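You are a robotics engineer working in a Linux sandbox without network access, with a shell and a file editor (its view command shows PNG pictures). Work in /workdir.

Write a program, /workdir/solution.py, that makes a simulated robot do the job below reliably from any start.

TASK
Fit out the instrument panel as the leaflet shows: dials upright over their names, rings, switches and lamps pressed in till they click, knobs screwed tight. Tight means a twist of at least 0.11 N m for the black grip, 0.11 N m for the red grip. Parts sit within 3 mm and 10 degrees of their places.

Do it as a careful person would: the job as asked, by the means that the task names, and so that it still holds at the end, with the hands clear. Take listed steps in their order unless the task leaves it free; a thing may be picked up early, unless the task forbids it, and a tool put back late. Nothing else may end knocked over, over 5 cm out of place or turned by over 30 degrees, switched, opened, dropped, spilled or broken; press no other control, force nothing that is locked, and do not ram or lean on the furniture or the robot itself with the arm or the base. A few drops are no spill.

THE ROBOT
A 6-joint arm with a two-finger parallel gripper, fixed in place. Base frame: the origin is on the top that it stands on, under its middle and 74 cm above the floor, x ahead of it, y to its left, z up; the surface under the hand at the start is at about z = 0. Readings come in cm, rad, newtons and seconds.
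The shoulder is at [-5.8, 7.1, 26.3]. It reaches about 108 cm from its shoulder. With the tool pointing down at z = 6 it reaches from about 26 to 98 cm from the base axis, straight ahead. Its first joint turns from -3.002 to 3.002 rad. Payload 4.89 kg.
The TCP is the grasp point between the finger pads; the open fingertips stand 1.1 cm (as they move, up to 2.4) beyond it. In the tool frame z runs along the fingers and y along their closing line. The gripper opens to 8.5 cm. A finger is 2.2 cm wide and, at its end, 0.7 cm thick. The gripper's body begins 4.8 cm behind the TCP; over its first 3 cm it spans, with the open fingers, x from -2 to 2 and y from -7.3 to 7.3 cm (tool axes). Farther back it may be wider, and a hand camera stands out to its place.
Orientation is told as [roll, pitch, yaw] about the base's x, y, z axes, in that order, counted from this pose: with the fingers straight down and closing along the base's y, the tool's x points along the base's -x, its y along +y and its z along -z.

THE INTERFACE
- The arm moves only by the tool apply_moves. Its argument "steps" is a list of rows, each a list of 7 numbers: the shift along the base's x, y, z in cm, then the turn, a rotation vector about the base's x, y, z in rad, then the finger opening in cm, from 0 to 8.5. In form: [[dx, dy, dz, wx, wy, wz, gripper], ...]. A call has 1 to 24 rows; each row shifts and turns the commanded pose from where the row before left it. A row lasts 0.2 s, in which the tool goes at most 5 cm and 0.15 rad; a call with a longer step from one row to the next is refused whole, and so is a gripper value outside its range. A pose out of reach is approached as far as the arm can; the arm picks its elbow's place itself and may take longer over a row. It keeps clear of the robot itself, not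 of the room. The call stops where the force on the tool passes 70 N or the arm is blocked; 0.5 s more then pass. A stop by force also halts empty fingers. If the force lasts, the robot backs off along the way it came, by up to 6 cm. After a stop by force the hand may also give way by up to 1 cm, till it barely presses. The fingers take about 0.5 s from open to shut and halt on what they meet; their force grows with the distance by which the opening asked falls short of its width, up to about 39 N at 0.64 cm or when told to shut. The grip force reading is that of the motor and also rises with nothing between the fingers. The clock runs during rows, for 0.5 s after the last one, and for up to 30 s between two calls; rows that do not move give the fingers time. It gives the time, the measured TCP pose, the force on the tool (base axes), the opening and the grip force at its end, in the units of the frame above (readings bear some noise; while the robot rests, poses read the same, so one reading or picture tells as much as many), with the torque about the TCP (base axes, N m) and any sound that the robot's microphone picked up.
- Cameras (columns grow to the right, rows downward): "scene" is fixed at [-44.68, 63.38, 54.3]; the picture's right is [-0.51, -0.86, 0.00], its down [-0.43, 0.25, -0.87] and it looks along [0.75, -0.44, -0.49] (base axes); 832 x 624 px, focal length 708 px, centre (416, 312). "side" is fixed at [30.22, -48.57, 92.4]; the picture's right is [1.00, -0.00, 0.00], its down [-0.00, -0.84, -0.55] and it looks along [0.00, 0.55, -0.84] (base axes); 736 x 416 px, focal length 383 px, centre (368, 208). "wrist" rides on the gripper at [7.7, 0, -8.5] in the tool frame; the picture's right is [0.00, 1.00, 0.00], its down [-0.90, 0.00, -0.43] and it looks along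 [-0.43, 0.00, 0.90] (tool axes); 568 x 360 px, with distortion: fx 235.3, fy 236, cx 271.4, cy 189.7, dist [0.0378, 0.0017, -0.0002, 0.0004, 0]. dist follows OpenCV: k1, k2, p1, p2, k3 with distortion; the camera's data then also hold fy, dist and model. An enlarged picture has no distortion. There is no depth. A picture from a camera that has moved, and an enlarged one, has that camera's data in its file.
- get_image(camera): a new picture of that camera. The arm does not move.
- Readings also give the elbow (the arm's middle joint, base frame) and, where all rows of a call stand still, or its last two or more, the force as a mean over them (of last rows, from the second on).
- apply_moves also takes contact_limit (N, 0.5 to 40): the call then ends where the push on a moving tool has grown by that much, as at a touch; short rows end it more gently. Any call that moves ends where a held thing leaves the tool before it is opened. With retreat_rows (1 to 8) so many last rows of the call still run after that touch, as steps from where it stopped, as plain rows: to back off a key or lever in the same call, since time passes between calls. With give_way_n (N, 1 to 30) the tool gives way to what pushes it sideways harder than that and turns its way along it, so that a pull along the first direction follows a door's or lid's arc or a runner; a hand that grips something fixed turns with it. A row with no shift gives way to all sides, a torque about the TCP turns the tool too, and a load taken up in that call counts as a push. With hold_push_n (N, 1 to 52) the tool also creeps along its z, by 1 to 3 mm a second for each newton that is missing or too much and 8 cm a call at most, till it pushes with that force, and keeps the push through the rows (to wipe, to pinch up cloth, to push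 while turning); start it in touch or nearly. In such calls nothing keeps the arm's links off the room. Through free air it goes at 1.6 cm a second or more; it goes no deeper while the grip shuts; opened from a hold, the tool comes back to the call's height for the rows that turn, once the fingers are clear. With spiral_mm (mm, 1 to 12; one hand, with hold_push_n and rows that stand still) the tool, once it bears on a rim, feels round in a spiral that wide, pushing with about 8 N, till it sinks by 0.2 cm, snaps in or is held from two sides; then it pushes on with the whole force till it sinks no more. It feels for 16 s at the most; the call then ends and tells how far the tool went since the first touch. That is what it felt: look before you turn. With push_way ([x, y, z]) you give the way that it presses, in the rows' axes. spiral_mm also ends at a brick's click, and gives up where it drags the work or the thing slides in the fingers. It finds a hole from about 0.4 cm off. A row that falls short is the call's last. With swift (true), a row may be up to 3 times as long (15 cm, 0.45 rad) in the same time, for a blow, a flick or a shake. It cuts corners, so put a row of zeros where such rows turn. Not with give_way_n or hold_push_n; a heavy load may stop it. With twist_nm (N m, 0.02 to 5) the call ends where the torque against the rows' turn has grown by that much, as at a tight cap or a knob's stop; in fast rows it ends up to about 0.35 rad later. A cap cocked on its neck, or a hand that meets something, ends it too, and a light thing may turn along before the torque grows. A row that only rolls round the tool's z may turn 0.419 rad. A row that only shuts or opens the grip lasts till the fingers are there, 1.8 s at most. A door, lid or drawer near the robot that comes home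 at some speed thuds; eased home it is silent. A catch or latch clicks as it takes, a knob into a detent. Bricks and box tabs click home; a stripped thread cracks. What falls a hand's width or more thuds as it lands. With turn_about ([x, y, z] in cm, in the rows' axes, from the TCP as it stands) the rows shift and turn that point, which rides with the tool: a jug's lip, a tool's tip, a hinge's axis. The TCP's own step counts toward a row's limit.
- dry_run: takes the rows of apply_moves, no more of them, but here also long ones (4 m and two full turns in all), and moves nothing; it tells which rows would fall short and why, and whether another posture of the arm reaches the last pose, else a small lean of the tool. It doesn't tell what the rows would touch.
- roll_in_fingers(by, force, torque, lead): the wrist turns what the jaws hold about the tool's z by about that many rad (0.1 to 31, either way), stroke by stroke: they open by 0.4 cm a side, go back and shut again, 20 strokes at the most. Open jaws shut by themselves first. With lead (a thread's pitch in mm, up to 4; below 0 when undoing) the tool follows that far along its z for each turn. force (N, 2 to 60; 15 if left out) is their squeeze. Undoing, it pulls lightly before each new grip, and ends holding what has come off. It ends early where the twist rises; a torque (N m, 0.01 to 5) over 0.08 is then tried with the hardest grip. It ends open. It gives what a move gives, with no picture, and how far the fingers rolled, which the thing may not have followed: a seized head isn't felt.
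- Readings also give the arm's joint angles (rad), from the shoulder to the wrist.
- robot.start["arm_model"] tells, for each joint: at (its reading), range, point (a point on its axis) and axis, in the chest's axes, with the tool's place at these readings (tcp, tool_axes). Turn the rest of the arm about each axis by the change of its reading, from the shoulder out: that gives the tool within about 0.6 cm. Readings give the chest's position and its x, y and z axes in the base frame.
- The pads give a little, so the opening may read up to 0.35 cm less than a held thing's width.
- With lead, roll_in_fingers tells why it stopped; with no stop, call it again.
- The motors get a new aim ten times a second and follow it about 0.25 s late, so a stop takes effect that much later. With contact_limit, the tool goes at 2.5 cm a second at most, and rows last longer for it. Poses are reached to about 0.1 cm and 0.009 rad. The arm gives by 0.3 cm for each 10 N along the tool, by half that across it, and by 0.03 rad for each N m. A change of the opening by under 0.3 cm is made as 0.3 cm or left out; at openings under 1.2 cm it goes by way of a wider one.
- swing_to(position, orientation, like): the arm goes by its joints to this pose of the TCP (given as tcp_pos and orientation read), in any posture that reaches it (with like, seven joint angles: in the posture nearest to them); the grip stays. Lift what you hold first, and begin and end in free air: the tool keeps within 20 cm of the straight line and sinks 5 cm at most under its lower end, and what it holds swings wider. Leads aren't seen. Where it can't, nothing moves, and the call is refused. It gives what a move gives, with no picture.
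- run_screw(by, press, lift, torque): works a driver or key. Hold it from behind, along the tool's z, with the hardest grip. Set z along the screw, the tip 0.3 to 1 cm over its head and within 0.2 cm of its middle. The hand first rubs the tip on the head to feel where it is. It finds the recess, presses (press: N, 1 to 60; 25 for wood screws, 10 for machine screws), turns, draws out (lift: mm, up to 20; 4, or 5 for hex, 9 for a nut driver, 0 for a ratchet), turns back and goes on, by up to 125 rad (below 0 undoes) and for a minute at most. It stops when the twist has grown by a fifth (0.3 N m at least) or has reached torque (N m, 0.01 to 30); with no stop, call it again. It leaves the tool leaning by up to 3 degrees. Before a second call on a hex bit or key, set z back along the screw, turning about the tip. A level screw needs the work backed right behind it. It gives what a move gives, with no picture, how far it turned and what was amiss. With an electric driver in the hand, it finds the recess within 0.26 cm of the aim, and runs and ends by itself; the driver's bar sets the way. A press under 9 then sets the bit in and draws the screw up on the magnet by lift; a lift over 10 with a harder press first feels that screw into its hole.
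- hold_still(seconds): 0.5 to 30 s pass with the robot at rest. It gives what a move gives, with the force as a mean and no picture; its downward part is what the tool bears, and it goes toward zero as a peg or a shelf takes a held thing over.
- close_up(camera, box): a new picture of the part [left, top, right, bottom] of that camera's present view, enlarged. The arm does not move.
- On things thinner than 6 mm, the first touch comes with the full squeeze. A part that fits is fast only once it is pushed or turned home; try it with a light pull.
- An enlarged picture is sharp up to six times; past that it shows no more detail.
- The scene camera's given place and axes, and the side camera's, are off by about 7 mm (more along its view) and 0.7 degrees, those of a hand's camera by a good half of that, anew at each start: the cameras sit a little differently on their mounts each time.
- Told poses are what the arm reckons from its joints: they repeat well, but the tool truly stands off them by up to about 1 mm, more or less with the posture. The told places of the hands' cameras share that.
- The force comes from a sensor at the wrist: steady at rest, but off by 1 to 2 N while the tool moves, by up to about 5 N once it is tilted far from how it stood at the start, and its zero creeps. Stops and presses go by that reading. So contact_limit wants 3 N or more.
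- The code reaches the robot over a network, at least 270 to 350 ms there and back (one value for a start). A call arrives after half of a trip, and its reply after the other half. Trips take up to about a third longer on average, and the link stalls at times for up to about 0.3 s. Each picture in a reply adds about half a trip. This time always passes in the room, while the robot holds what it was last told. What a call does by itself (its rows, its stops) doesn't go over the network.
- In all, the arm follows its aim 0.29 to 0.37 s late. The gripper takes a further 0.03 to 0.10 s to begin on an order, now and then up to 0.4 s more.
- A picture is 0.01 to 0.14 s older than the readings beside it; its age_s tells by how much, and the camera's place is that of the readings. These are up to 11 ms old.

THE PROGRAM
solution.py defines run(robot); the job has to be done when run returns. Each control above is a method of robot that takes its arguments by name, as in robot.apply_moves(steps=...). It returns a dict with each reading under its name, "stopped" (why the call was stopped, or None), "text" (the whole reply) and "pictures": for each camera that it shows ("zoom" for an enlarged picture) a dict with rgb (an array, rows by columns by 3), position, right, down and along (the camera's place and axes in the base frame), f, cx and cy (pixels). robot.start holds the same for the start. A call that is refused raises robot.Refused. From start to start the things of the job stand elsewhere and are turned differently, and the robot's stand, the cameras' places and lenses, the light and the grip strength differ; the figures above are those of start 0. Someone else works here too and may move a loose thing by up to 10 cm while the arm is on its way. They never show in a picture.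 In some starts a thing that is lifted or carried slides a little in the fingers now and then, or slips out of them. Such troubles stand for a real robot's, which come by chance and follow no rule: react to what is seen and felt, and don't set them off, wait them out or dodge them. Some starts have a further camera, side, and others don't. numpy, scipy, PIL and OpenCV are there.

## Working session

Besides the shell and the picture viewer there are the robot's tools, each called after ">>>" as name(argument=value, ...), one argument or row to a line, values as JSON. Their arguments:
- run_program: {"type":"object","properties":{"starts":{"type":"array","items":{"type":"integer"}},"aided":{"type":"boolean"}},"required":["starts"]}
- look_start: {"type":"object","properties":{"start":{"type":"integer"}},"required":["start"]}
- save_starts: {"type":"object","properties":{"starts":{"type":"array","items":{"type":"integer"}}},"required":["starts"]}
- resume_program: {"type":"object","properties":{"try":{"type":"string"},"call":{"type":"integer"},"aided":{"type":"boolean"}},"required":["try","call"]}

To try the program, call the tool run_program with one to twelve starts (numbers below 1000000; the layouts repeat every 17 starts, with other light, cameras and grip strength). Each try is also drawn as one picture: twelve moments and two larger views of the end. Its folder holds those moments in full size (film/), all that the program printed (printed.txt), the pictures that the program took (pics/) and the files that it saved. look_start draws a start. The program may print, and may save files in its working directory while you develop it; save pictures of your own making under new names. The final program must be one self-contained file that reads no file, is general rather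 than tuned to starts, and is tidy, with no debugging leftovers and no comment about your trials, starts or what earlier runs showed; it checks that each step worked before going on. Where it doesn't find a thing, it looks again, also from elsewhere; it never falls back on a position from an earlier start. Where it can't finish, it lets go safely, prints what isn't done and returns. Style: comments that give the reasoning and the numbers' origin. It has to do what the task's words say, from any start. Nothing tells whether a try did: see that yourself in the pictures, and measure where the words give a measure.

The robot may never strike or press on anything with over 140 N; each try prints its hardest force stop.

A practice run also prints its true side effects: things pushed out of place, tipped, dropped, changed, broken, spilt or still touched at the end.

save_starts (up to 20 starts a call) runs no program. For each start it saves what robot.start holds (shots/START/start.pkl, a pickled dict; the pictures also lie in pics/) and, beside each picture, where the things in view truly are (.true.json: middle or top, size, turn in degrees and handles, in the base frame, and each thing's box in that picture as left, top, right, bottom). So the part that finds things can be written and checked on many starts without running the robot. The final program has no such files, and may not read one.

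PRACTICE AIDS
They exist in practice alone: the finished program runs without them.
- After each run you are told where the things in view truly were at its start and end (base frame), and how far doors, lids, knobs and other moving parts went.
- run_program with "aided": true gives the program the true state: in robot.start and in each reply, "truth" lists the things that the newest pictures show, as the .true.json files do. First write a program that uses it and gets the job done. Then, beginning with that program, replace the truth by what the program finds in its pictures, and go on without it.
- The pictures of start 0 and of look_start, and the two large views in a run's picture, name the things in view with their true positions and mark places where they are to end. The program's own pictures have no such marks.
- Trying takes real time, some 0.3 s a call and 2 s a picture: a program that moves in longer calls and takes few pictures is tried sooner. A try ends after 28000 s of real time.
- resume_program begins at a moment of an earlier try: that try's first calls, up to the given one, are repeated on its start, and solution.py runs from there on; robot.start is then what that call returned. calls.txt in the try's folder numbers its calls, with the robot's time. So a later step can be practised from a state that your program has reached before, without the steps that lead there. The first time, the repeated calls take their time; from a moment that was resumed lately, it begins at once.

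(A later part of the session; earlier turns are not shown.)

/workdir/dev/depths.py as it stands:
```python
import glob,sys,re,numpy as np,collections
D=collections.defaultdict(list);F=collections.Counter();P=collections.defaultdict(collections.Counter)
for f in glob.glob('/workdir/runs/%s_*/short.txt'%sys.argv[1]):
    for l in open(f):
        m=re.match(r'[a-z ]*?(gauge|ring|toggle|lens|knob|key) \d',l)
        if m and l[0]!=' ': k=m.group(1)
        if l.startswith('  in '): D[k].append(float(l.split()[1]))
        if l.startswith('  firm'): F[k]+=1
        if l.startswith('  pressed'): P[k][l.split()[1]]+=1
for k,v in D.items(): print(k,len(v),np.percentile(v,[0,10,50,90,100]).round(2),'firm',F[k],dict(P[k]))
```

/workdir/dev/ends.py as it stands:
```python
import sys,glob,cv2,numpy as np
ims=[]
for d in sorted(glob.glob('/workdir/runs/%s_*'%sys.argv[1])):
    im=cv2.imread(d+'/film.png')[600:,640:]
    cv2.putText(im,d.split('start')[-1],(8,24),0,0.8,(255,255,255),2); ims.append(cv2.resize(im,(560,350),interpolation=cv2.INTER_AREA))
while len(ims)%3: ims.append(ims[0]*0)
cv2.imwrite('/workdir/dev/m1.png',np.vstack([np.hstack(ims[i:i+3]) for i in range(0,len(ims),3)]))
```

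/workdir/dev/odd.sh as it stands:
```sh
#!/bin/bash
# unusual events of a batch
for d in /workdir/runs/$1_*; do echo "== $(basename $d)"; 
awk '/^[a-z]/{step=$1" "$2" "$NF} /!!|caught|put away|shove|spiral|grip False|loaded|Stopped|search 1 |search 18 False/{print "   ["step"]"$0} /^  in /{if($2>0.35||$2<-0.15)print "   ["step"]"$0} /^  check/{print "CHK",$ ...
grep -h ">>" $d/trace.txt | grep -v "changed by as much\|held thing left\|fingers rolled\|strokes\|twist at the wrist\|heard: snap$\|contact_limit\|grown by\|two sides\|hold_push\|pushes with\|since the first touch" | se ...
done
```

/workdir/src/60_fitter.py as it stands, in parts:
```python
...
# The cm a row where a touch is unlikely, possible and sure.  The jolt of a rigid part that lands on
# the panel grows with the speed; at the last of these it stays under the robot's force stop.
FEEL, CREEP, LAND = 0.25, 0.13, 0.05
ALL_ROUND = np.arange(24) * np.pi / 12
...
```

```bash
cd /workdir && python3 dev/depths.py 073; bash dev/odd.sh 073; grep -B14 -A10 "passed its limit" runs/073_start13308/trace.txt | cut -c1-215
```

```text
gauge 41 [-0.04 -0.01  0.01  0.07  0.35] firm 1 {}
ring 40 [-0.2   0.11  0.13  0.16  0.17] firm 0 {'24': 33, '37': 7}
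toggle 24 [0.1  0.1  0.12 0.15 0.15] firm 0 {'24': 20, '37': 4}
lens 16 [0.02 0.05 0.12 0.15 0.23] firm 1 {'24': 15}
knob 16 [0.08 0.11 0.13 0.16 0.18] firm 1 {}
key 8 [-0.02 -0.02 -0.    0.08  0.12] firm 2 {}
== 073_start13300
   [bezel ring #327]  !! margin 1.0 [ 16.7 -12.2]
   [black knob #531]  spiral from z 9.56
== 073_start13301
   [black knob #533]  put away 2.63
   [red knob #587]  grip False lean 0.0 posture -1 gap 3.96
   [starter key #629]  spiral from z 8.94
== 073_start13302
   [black knob #529]  put away 2.64
== 073_start13303
== 073_start13304
   [red knob #537]  put away 2.65
== 073_start13307
   [speed gauge #81]  grip False lean 0.0 posture 1 gap 6.12
   [speed gauge #81]  caught True
   [horizon gauge #133]  !! fit it sits askew
   [bezel ring #280]  in -0.20 [0.02 0.04]  
   [red knob #628]  put away 2.64
   [starter key #685]  spiral from z 8.87
== 073_start13308
      2     >> stopped in row N: the force on the tool passed its limit at N N (the readings are from after the stop); the commanded pose is now the measured one
== 073_start13309
    >> stopped in row 12: the force on the tool changed by as much as was asked
==   in 0.15 [0.   0.02]  
#389 apply g/jaws t 728.3 p [28.56, 34.52, 6.57] o [0.0, 0.0, 0.005] F [0.32, 0.05, 0.41] T [-0.02, 0.06, -0.02] gap 2.6 0.2 
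#390 apply g/rise t 729.7 p [28.55, 34.41, 10.48] o [0.0, -0.002, 0.005] F [0.3, 0.4, -0.1] T [-0.01, 0.06, -0.03] gap 2.6 0.1 
#393 apply g/follow t 734.5 p [28.55, 34.43, 10.87] o [0.004, -0.002, 1.567] F [0.1, -0.1, 0.5] T [0.04, 0.0, -0.02] gap 1.28 0.0 
#394 apply g/settle t 735.9 p [28.59, 34.43, 8.55] o [0.004, -0.002, 1.567] F [0.4, 0.0, 0.8] T [0.02, 0.06, -0.01] gap 1.28 0.1 
#395 apply g/settle t 737.4 p [28.58, 34.55, 8.55] o [0.002, -0.002, 1.567] F [0.1, 0.0, 0.5] T [0.01, 0.02, 0.0] gap 1.28 0.1 
#396 apply g/settle t 738.8 p [28.48, 34.46, 8.58] o [0.002, -0.002, 1.567] F [0.0, -0.2, 0.6] T [0.05, 0.03, -0.02] gap 1.28 0.1 
#397 apply g/touch_down t 740.6 p [28.46, 34.47, 8.17] o [0.002, -0.002, 1.567] F [0.4, 0.0, 0.8] T [0.02, 0.06, -0.01] gap 1.28 0.1 {'contact_limit': 5}
#398 apply g/touch_down t 744.4 p [28.44, 34.47, 7.56] o [0.002, -0.002, 1.567] F [0.1, 0.2, 1.4] T [-0.04, 0.03, -0.01] gap 1.28 0.1 {'contact_limit': 5}
    >> stopped in row 15: the force on the tool changed by as much as was asked
#399 apply g/press t 746.6 p [28.53, 34.52, 7.53] o [0.002, -0.002, 1.567] F [-2.59, -2.12, 20.26] T [-0.05, 0.09, -0.01] gap 1.32 1.3 {'hold_push_n': 24}
#400 apply g/press t 749.3 p [28.57, 34.52, 7.45] o [0.003, 0.002, 1.567] F [-5.35, -5.68, 34.36] T [0.03, 0.07, 0.0] gap 1.28 0.0 {'hold_push_n': 37}
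    >> heard: snap
    >> stopped in row 6: the force on the tool passed its limit at 70 N (the readings are from after the stop); the commanded pose is now the measured one
#401 apply g/rise t 750.7 p [28.53, 34.47, 10.86] o [0.002, 0.002, 1.567] F [-0.2, 0.1, 0.0] T [0.0, -0.02, -0.04] gap 1.28 0.2 
==   pressed 37
== toggle 750.7 1 #401
#404 apply g/follow t 755.4 p [43.5, 61.93, 13.25] o [-0.002, -0.001, -3.116] F [-0.1, -0.3, 0.5] T [0.06, -0.01, -0.01] gap 8.52 0.0 
   [pic 47 look]
   [pic 48 close_look]
==   seen toggle [0.02 0.02] 0.0 0.70
#407 apply g/grip t 759.1 p [43.55, 62.04, 13.22] o [-0.004, -0.002, 3.136] F [-0.13, -0.31, 0.25] T [0.09, 0.01, -0.03] gap 2.44 0.0 
#408 apply g/grip t 760.5 p [43.54, 62.0, 7.46] o [-0.003, -0.002, 3.138] F [0.0, 0.0, 0.9] T [0.02, 0.01, -0.02] gap 2.44 0.1 
#409 apply g/grip t 764.2 p [43.51, 62.02, 4.55] o [-0.004, -0.002, 3.136] F [-0.2, -0.2, 0.9] T [0.05, 0.0, 0.0] gap 2.44 0.0 {'contact_limit': 7}
--
    >> stopped in row 13: the force on the tool changed by as much as was asked
==   in 0.11 [0.07 0.03]  
#422 apply g/jaws t 790.2 p [28.58, 30.03, 6.58] o [-0.004, -0.002, 3.136] F [-0.04, 0.3, 0.78] T [-0.02, 0.02, -0.02] gap 2.6 0.0 
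#423 apply g/rise t 791.6 p [28.56, 30.04, 10.52] o [0.004, 0.0, 3.136] F [0.2, 0.1, 0.1] T [0.01, 0.03, -0.02] gap 2.6 0.0 
#426 apply g/follow t 796.3 p [28.57, 30.05, 10.91] o [0.0, -0.002, 1.578] F [0.0, -0.1, 0.5] T [0.02, 0.01, -0.02] gap 1.28 0.1 
#427 apply g/settle t 797.7 p [28.54, 30.05, 8.55] o [0.002, 0.0, 1.578] F [0.1, 0.1, 1.0] T [0.0, 0.03, 0.01] gap 1.28 0.1 
#428 apply g/settle t 799.1 p [28.55, 30.06, 8.56] o [0.0, -0.002, 1.578] F [0.2, -0.1, 0.9] T [0.03, 0.05, 0.01] gap 1.28 0.2 
#429 apply g/settle t 800.5 p [28.55, 29.97, 8.57] o [0.0, -0.002, 1.578] F [0.1, 0.2, 0.6] T [-0.01, 0.03, -0.01] gap 1.28 0.1 
#430 apply g/touch_down t 802.4 p [28.55, 29.95, 8.15] o [0.0, -0.002, 1.578] F [-0.1, 0.0, 1.1] T [0.02, 0.02, -0.01] gap 1.28 0.1 {'contact_limit': 5}
#431 apply g/touch_down t 806.4 p [28.55, 29.97, 7.55] o [0.002, 0.0, 1.578] F [0.0, -0.2, 0.6] T [0.06, 0.01, -0.01] gap 1.28 0.0 {'contact_limit': 5}
    >> stopped in row 16: the force on the tool changed by as much as was asked
#432 apply g/press t 808.7 p [28.59, 29.96, 7.5] o [0.002, -0.002, 1.578] F [-3.63, -2.76, 20.8] T [-0.06, 0.13, 0.0] gap 1.36 2.5 {'hold_push_n': 24}
#433 apply g/press t 810.1 p [28.64, 29.96, 7.43] o [0.002, 0.002, 1.578] F [-6.05, -4.45, 29.56] T [0.02, -0.02, -0.02] gap 1.24 0.0 {'hold_push_n': 37}
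    >> heard: snap
    >> stopped in row 4: the force on the tool passed its limit at 85 N (the readings are from after the stop); the commanded pose is now the measured one
#434 apply g/rise t 811.5 p [28.63, 29.92, 10.9] o [0.0, 0.0, 1.578] F [0.1, 0.2, 0.0] T [0.0, 0.03, -0.03] gap 1.28 0.0 
==   pressed 37
== toggle 811.5 1 #434
#437 apply g/follow t 816.2 p [43.43, 66.49, 13.22] o [-0.002, 0.0, 3.14] F [0.0, -0.3, 0.8] T [0.06, 0.0, -0.02] gap 8.52 0.0 
   [pic 49 look]
   [pic 50 close_look]
==   seen toggle [0.02 0.02] 0.0 0.68
#440 apply g/grip t 820.4 p [43.5, 66.49, 13.21] o [-0.002, 0.0, 3.138] F [-0.2, -0.33, 0.63] T [0.08, -0.04, -0.01] gap 3.0 0.1 
#441 apply g/grip t 821.8 p [43.52, 66.5, 7.47] o [-0.002, 0.0, 3.138] F [0.0, 0.0, 0.8] T [0.04, 0.0, 0.0] gap 3.0 0.2 
#442 apply g/grip t 825.5 p [43.51, 66.52, 4.58] o [-0.002, 0.0, 3.138] F [0.2, -0.1, 1.0] T [0.05, 0.03, 0.01] gap 3.0 0.2 {'contact_limit': 7}
```

```bash
cd /workdir && for s in 13301 13302 13304 13307; do echo == $s; sed -n '/^black knob/,$p' runs/073_start$s/short.txt | cut -c1-110; done; sed -n '/^speed/,/^altitude/p' runs/073_start13307/short.txt; python3 dev/ends.py 073
```

```text
== 13301
black knob 975.6 1 #533
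  seen black knob [0.02 0.  ] 0.0 0.70
  put away 2.63
  swing True 
  seen black knob [ 0.   -0.02] 0.0 0.69
  grip True lean 0.0 posture -1 gap 2.56
  in 0.13 [-0.02 -0.02]  
  rolled (15.882, '') 8.65
  rolled (15.708, '') 8.42
  rolled (5.411, 'stopped: the twist at the wrist rose to the torque asked for') 8.24
red knob 1240.0 -1 #587
  seen red knob [0.02 0.  ] 0.0 0.76
  grip False lean 0.0 posture -1 gap 3.96
  seen red knob [-0.17 -0.72] 0.0 0.00
  seen red knob [0.04 0.02] 0.0 0.79
  grip True lean 0.0 posture -1 gap 2.59
  in 0.16 [-0.03 -0.  ]  
  rolled (16.755, '') 8.70
  rolled (15.708, '') 8.33
  rolled (4.957, 'stopped: the twist at the wrist rose to the torque asked for') 8.20
starter key 1463.8 -1 #629
  seen starter key [-0.04 -0.06] -4.0 0.95
  grip True lean 0.0 posture -1 gap 0.61
  firm True 1.48 [30.82 16.65]
  spiral from z 8.94
  in 0.07 [-0.03  0.05]  
  check starter key [-0.04  0.04] 0.0 0.99
The panel is fitted out.
== 13302
black knob 903.8 1 #529
  seen black knob [-0.04  0.02] 0.0 0.67
  put away 2.64
  swing True 
  seen black knob [0.   0.02] 0.0 0.72
  grip True lean 0.0 posture -1 gap 2.56
  in 0.13 [-0.02 -0.05]  
  rolled (15.882, '') 8.75
  rolled (15.708, '') 8.45
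  rolled (5.445, 'stopped: the twist at the wrist rose to the torque asked for') 8.35
red knob 1159.0 -1 #584
  seen red knob [0.02 0.  ] 0.0 0.77
  grip True lean 0.0 posture -1 gap 2.64
  in 0.14 [-0.   -0.05]  
  rolled (16.755, '') 8.72
  rolled (15.708, '') 8.36
  rolled (5.445, 'stopped: the twist at the wrist rose to the torque asked for') 8.27
starter key 1354.7 -1 #611
  seen starter key [-0.04 -0.04] -4.0 0.93
  grip True lean 0.0 posture -1 gap 0.6
  in -0.02 [ 0.02 -0.07]  
  check starter key [ 0.04 -0.08] 0.0 0.98
The panel is fitted out.
== 13304
black knob 952.4 1 #510
  seen black knob [ 0.02 -0.02] 0.0 0.69
  in 0.12 [-0.    0.02]  
  rolled (18.85, '') 8.81
  rolled (15.708, '') 8.51
  rolled (3.246, 'stopped: the twist at the wrist rose to the torque asked for') 8.46
red knob 1158.8 1 #537
  seen red knob [-0.02 -0.02] 0.0 0.80
  grip True lean -0.5 posture 1 gap 2.65
  put away 2.65
  seen red knob [ 0.   -0.02] 0.0 0.78
  in 0.15 [-0.01  0.01]  
  rolled (17.104, '') 8.68
  rolled (15.708, '') 8.38
  rolled (4.922, 'stopped: the twist at the wrist rose to the torque asked for') 8.27
starter key 1413.7 1 #586
  seen starter key [-0.1   0.02] 4.6 0.88
  in 0.03 [-0.03  0.05]  
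  check starter key [0.   0.12] 0.0 0.99
The panel is fitted out.
== 13307
black knob 1089.9 -1 #601
  seen black knob [0.   0.02] 0.0 0.70
  grip True lean 0.0 posture -1 gap 2.64
  in 0.12 [0.01 0.02]  
  rolled (18.326, '') 8.71
  rolled (15.708, '') 8.49
  rolled (3.63, 'stopped: the twist at the wrist rose to the torque asked for') 8.39
red knob 1288.8 -1 #628
  swing True 
  seen red knob [0. 0.] 0.0 0.77
  put away 2.64
  swing True 
  seen red knob [-0.02  0.  ] 0.0 0.77
  grip True lean 0.0 posture -1 gap 2.64
  in 0.11 [0.01 0.01]  
  rolled (19.722, '') 8.55
  rolled (15.882, '') 8.27
  rolled (1.868, 'stopped: the twist at the wrist rose to the torque asked for') 8.20
starter key 1550.7 -1 #685
  seen starter key [-0.1  -0.02] -4.0 0.93
  grip True lean 0.0 posture -1 gap 0.6
  firm True 1.45 [33.45 10.11]
  spiral from z 8.87
  in 0.12 [0.08 0.06]  
  check starter key [0.02 0.02] -1.7 0.97
The panel is fitted out.
speed gauge 147.3 1 #81
  seen speed gauge [0. 0.] 0.1 0.94
  grip False lean 0.0 posture 1 gap 6.12
  seen horizon gauge [ 1.07 -0.35] 106.7 0.30
  swing True 
  seen speed gauge [0. 0.] -0.1 0.92
  grip True lean 0.0 posture -1 gap 4.8
  firm True 0.34 [39.6  17.83]
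  caught True
  in 0.35 [0.04 0.07]  
  check speed gauge [0.05 0.05] -4.0 0.97
horizon gauge 232.2 -1 #133
  seen horizon gauge [0. 0.] 0.1 0.97
  grip True lean 0.0 posture -1 gap 4.8
  in 0.00 [-0.    0.01]  
  check horizon gauge [0.05 0.09] -5.7 0.99
  !! fit it sits askew
horizon gauge 275.6 -1 #159
  grip True lean 0.0 posture -1 gap 4.8
  in -0.01 [0.06 0.1 ]  
  check horizon gauge [0.05 0.09] 0.2 0.99
altitude gauge 316.1 -1 #181
```

View /workdir/dev/m1.png

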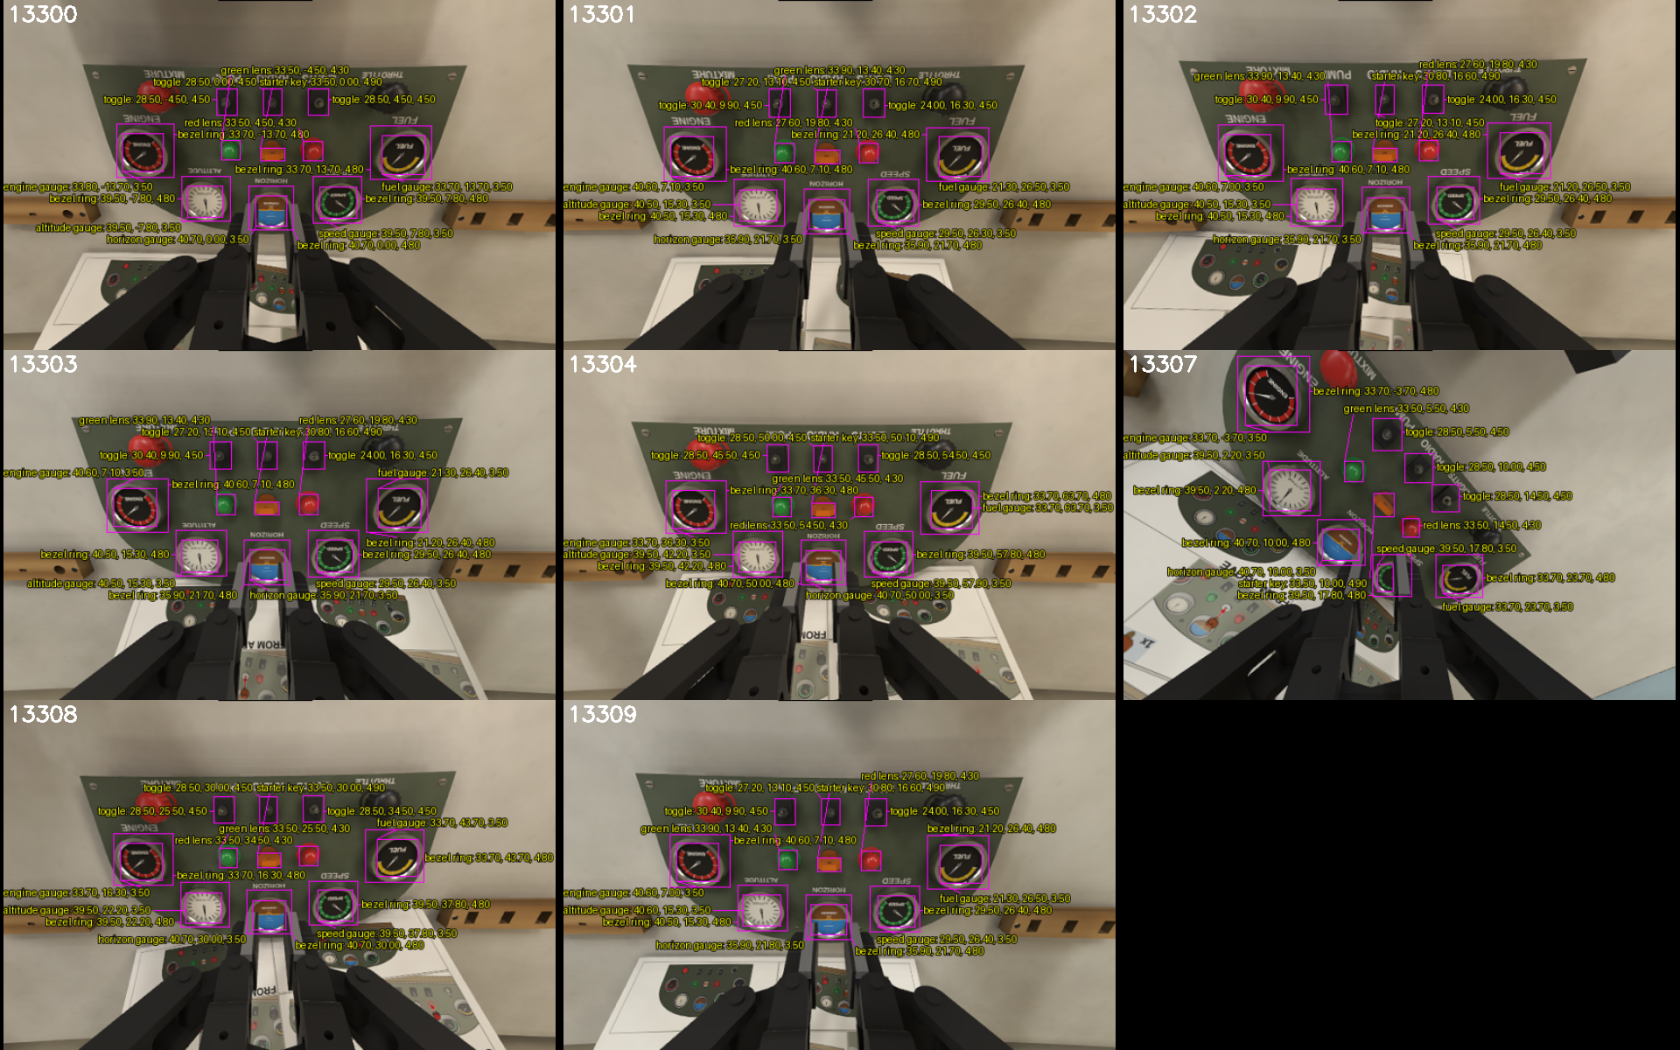

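```bash
cd /workdir && python3 - <<'E'
p='src/60_fitter.py'; t=open(p).read()
a="# the panel grows with the speed; at the last of these it stays under the robot's force stop.\n"
b="# the panel grows with the speed, so it lands at 2.5 mm a second.\n"
assert a in t; open(p,'w').write(t.replace(a,b))
E
cat src/*.py > solution.py; python3 -c "import solution"; awk 'length>120' solution.py | wc -l; python3 -m pyflakes solution.py 2>&1 | head; cat src/00_head.py; grep -n -i -E "trial|\bruns?\b|\bstarts?\b|debug|todo|practice|earlier" solution.py | grep -v "robot.start\|start\[" ; rm -rf bak/src_074; cp -r src bak/src_074; cp solution.py bak/solution_074.py
```

```text
0
python3.13: No module named pyflakes
"""Fits out the instrument panel in the leaflet's order: dials, rings, switches, lamps, knobs, key.

The seats have less play than the cameras' stated errors, so the panel is first measured from several
sides with the hand camera, which is calibrated in the same fit.  Each part is looked at again just
before it is gripped, lowered into its seat by touch, and checked: dials and the key by a picture,
push fits by their click, knobs by their twist.  A part that is lost on the way is searched for.
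"""
181:    def __init__(self, start):
248:        By dry runs, the forearm meets the shoulder once the elbow is bent beyond 2.79 rad, and
373:        """Runs rows of any number; True if they all ran as asked.
480:        start, slope = self.normals @ eye - self.offsets, (points - eye) @ self.normals.T
481:        crossing = -start / np.where(abs(slope) < 1e-9, 1e-9, slope)
487:    """An upright body over a convex outline that runs anticlockwise."""
529:def between(start, goal, count=None):
532:    shift, turn, tilt = goal.p - start.p, goal.heading - start.heading, goal.lean - start.lean
534:    return [Pose(start.p + shift * t, start.heading + turn * t, start.lean + tilt * t)
552:    def round_base(self, start, goal, inner, outer):
557:                     pose.heading) for pose in (start, goal)]
559:        count = int(max(length / 4.2, abs(goal.heading - start.heading) / 0.135)) + 1
562:        return between(start, arc[0]) + arc[1:] + between(arc[-1], goal)
564:    def routes(self, start, goal, posture):
565:        """Yields lists of poses from start to goal, lowest first: up, across, down."""
566:        first, last = self.kin.joints(start, posture), self.kin.allows(goal, posture)
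571:        goal = Pose(goal.p, start.heading + turn + wrap(goal.heading - start.heading - turn), goal.lean)
573:                               for lean in (start.lean, goal.lean))
574:        room = min(1.2, clearance(self.skin([start, goal]), self.solids) - 0.1)
577:            up, over = start.at(max(start.p[2], low + rise[0])), goal.at(max(goal.p[2], low + rise[1]))
581:                route = between(start, up) + across + between(over, goal) or [goal]
582:                if self.passes(start, route, posture, room):
585:    def passes(self, start, route, posture, room):
586:        before = self.kin.joints(start, posture)
592:        fine = [pose for a, b in zip([start] + route, route) for pose in between(a, b, 2)]
595:    def can_reach(self, start, goal, posture):
596:        return next(self.routes(start, goal, posture), None) is not None
599:        """The first route from here that the robot's dry run passes too, or None."""
738:    trials = []
744:            trials.append((scores.max(), panel.origin + placed + shifts[scores.argmax()]))
745:    return max(trials, key=lambda trial: trial[0])[1]
756:        trial = Panel(y[:2], y[2])
757:        return np.concatenate([((trial.from_base(view.correct(y[3:]).on_level(uv, PANEL_TOP)) - points[good])
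761:        trial, found, in_view = Panel(x[:2], x[2]), [], 0
764:            placed = align_edges(view, trial, points, normals) if attempt == 0 else trial.to_base(points)
1007:    """How well the edges in a band round each point run along circles about it, from -1 to 1."""
1082:        trials = []
1088:            trials.append(Part(part.name, places[scores.argmax()], part.angle + turn, scores.max(), part.z))
1089:        part = max(trials, key=lambda trial: trial.score)
1132:    def keep(trials):
1133:        for part in sorted(trials, key=lambda part: -part.score):
1140:    trials = []
1151:                    trials.append(part)
1152:    keep(trials)
1245:    """Scores poses of a part by how well edges run where it would have them, and by its colours ending
1312:                    trial = self.best_shift(part.middle, change @ part.R, cube * shift, pictures)
1313:                    part = trial if trial.score > part.score else part
1404:        """The start pictures first, then the hand camera from high poses all round."""
1708:        """Goes to the top of the cheapest way that the robot's dry run passes all along, also 4 mm
2178:def run(robot):
```

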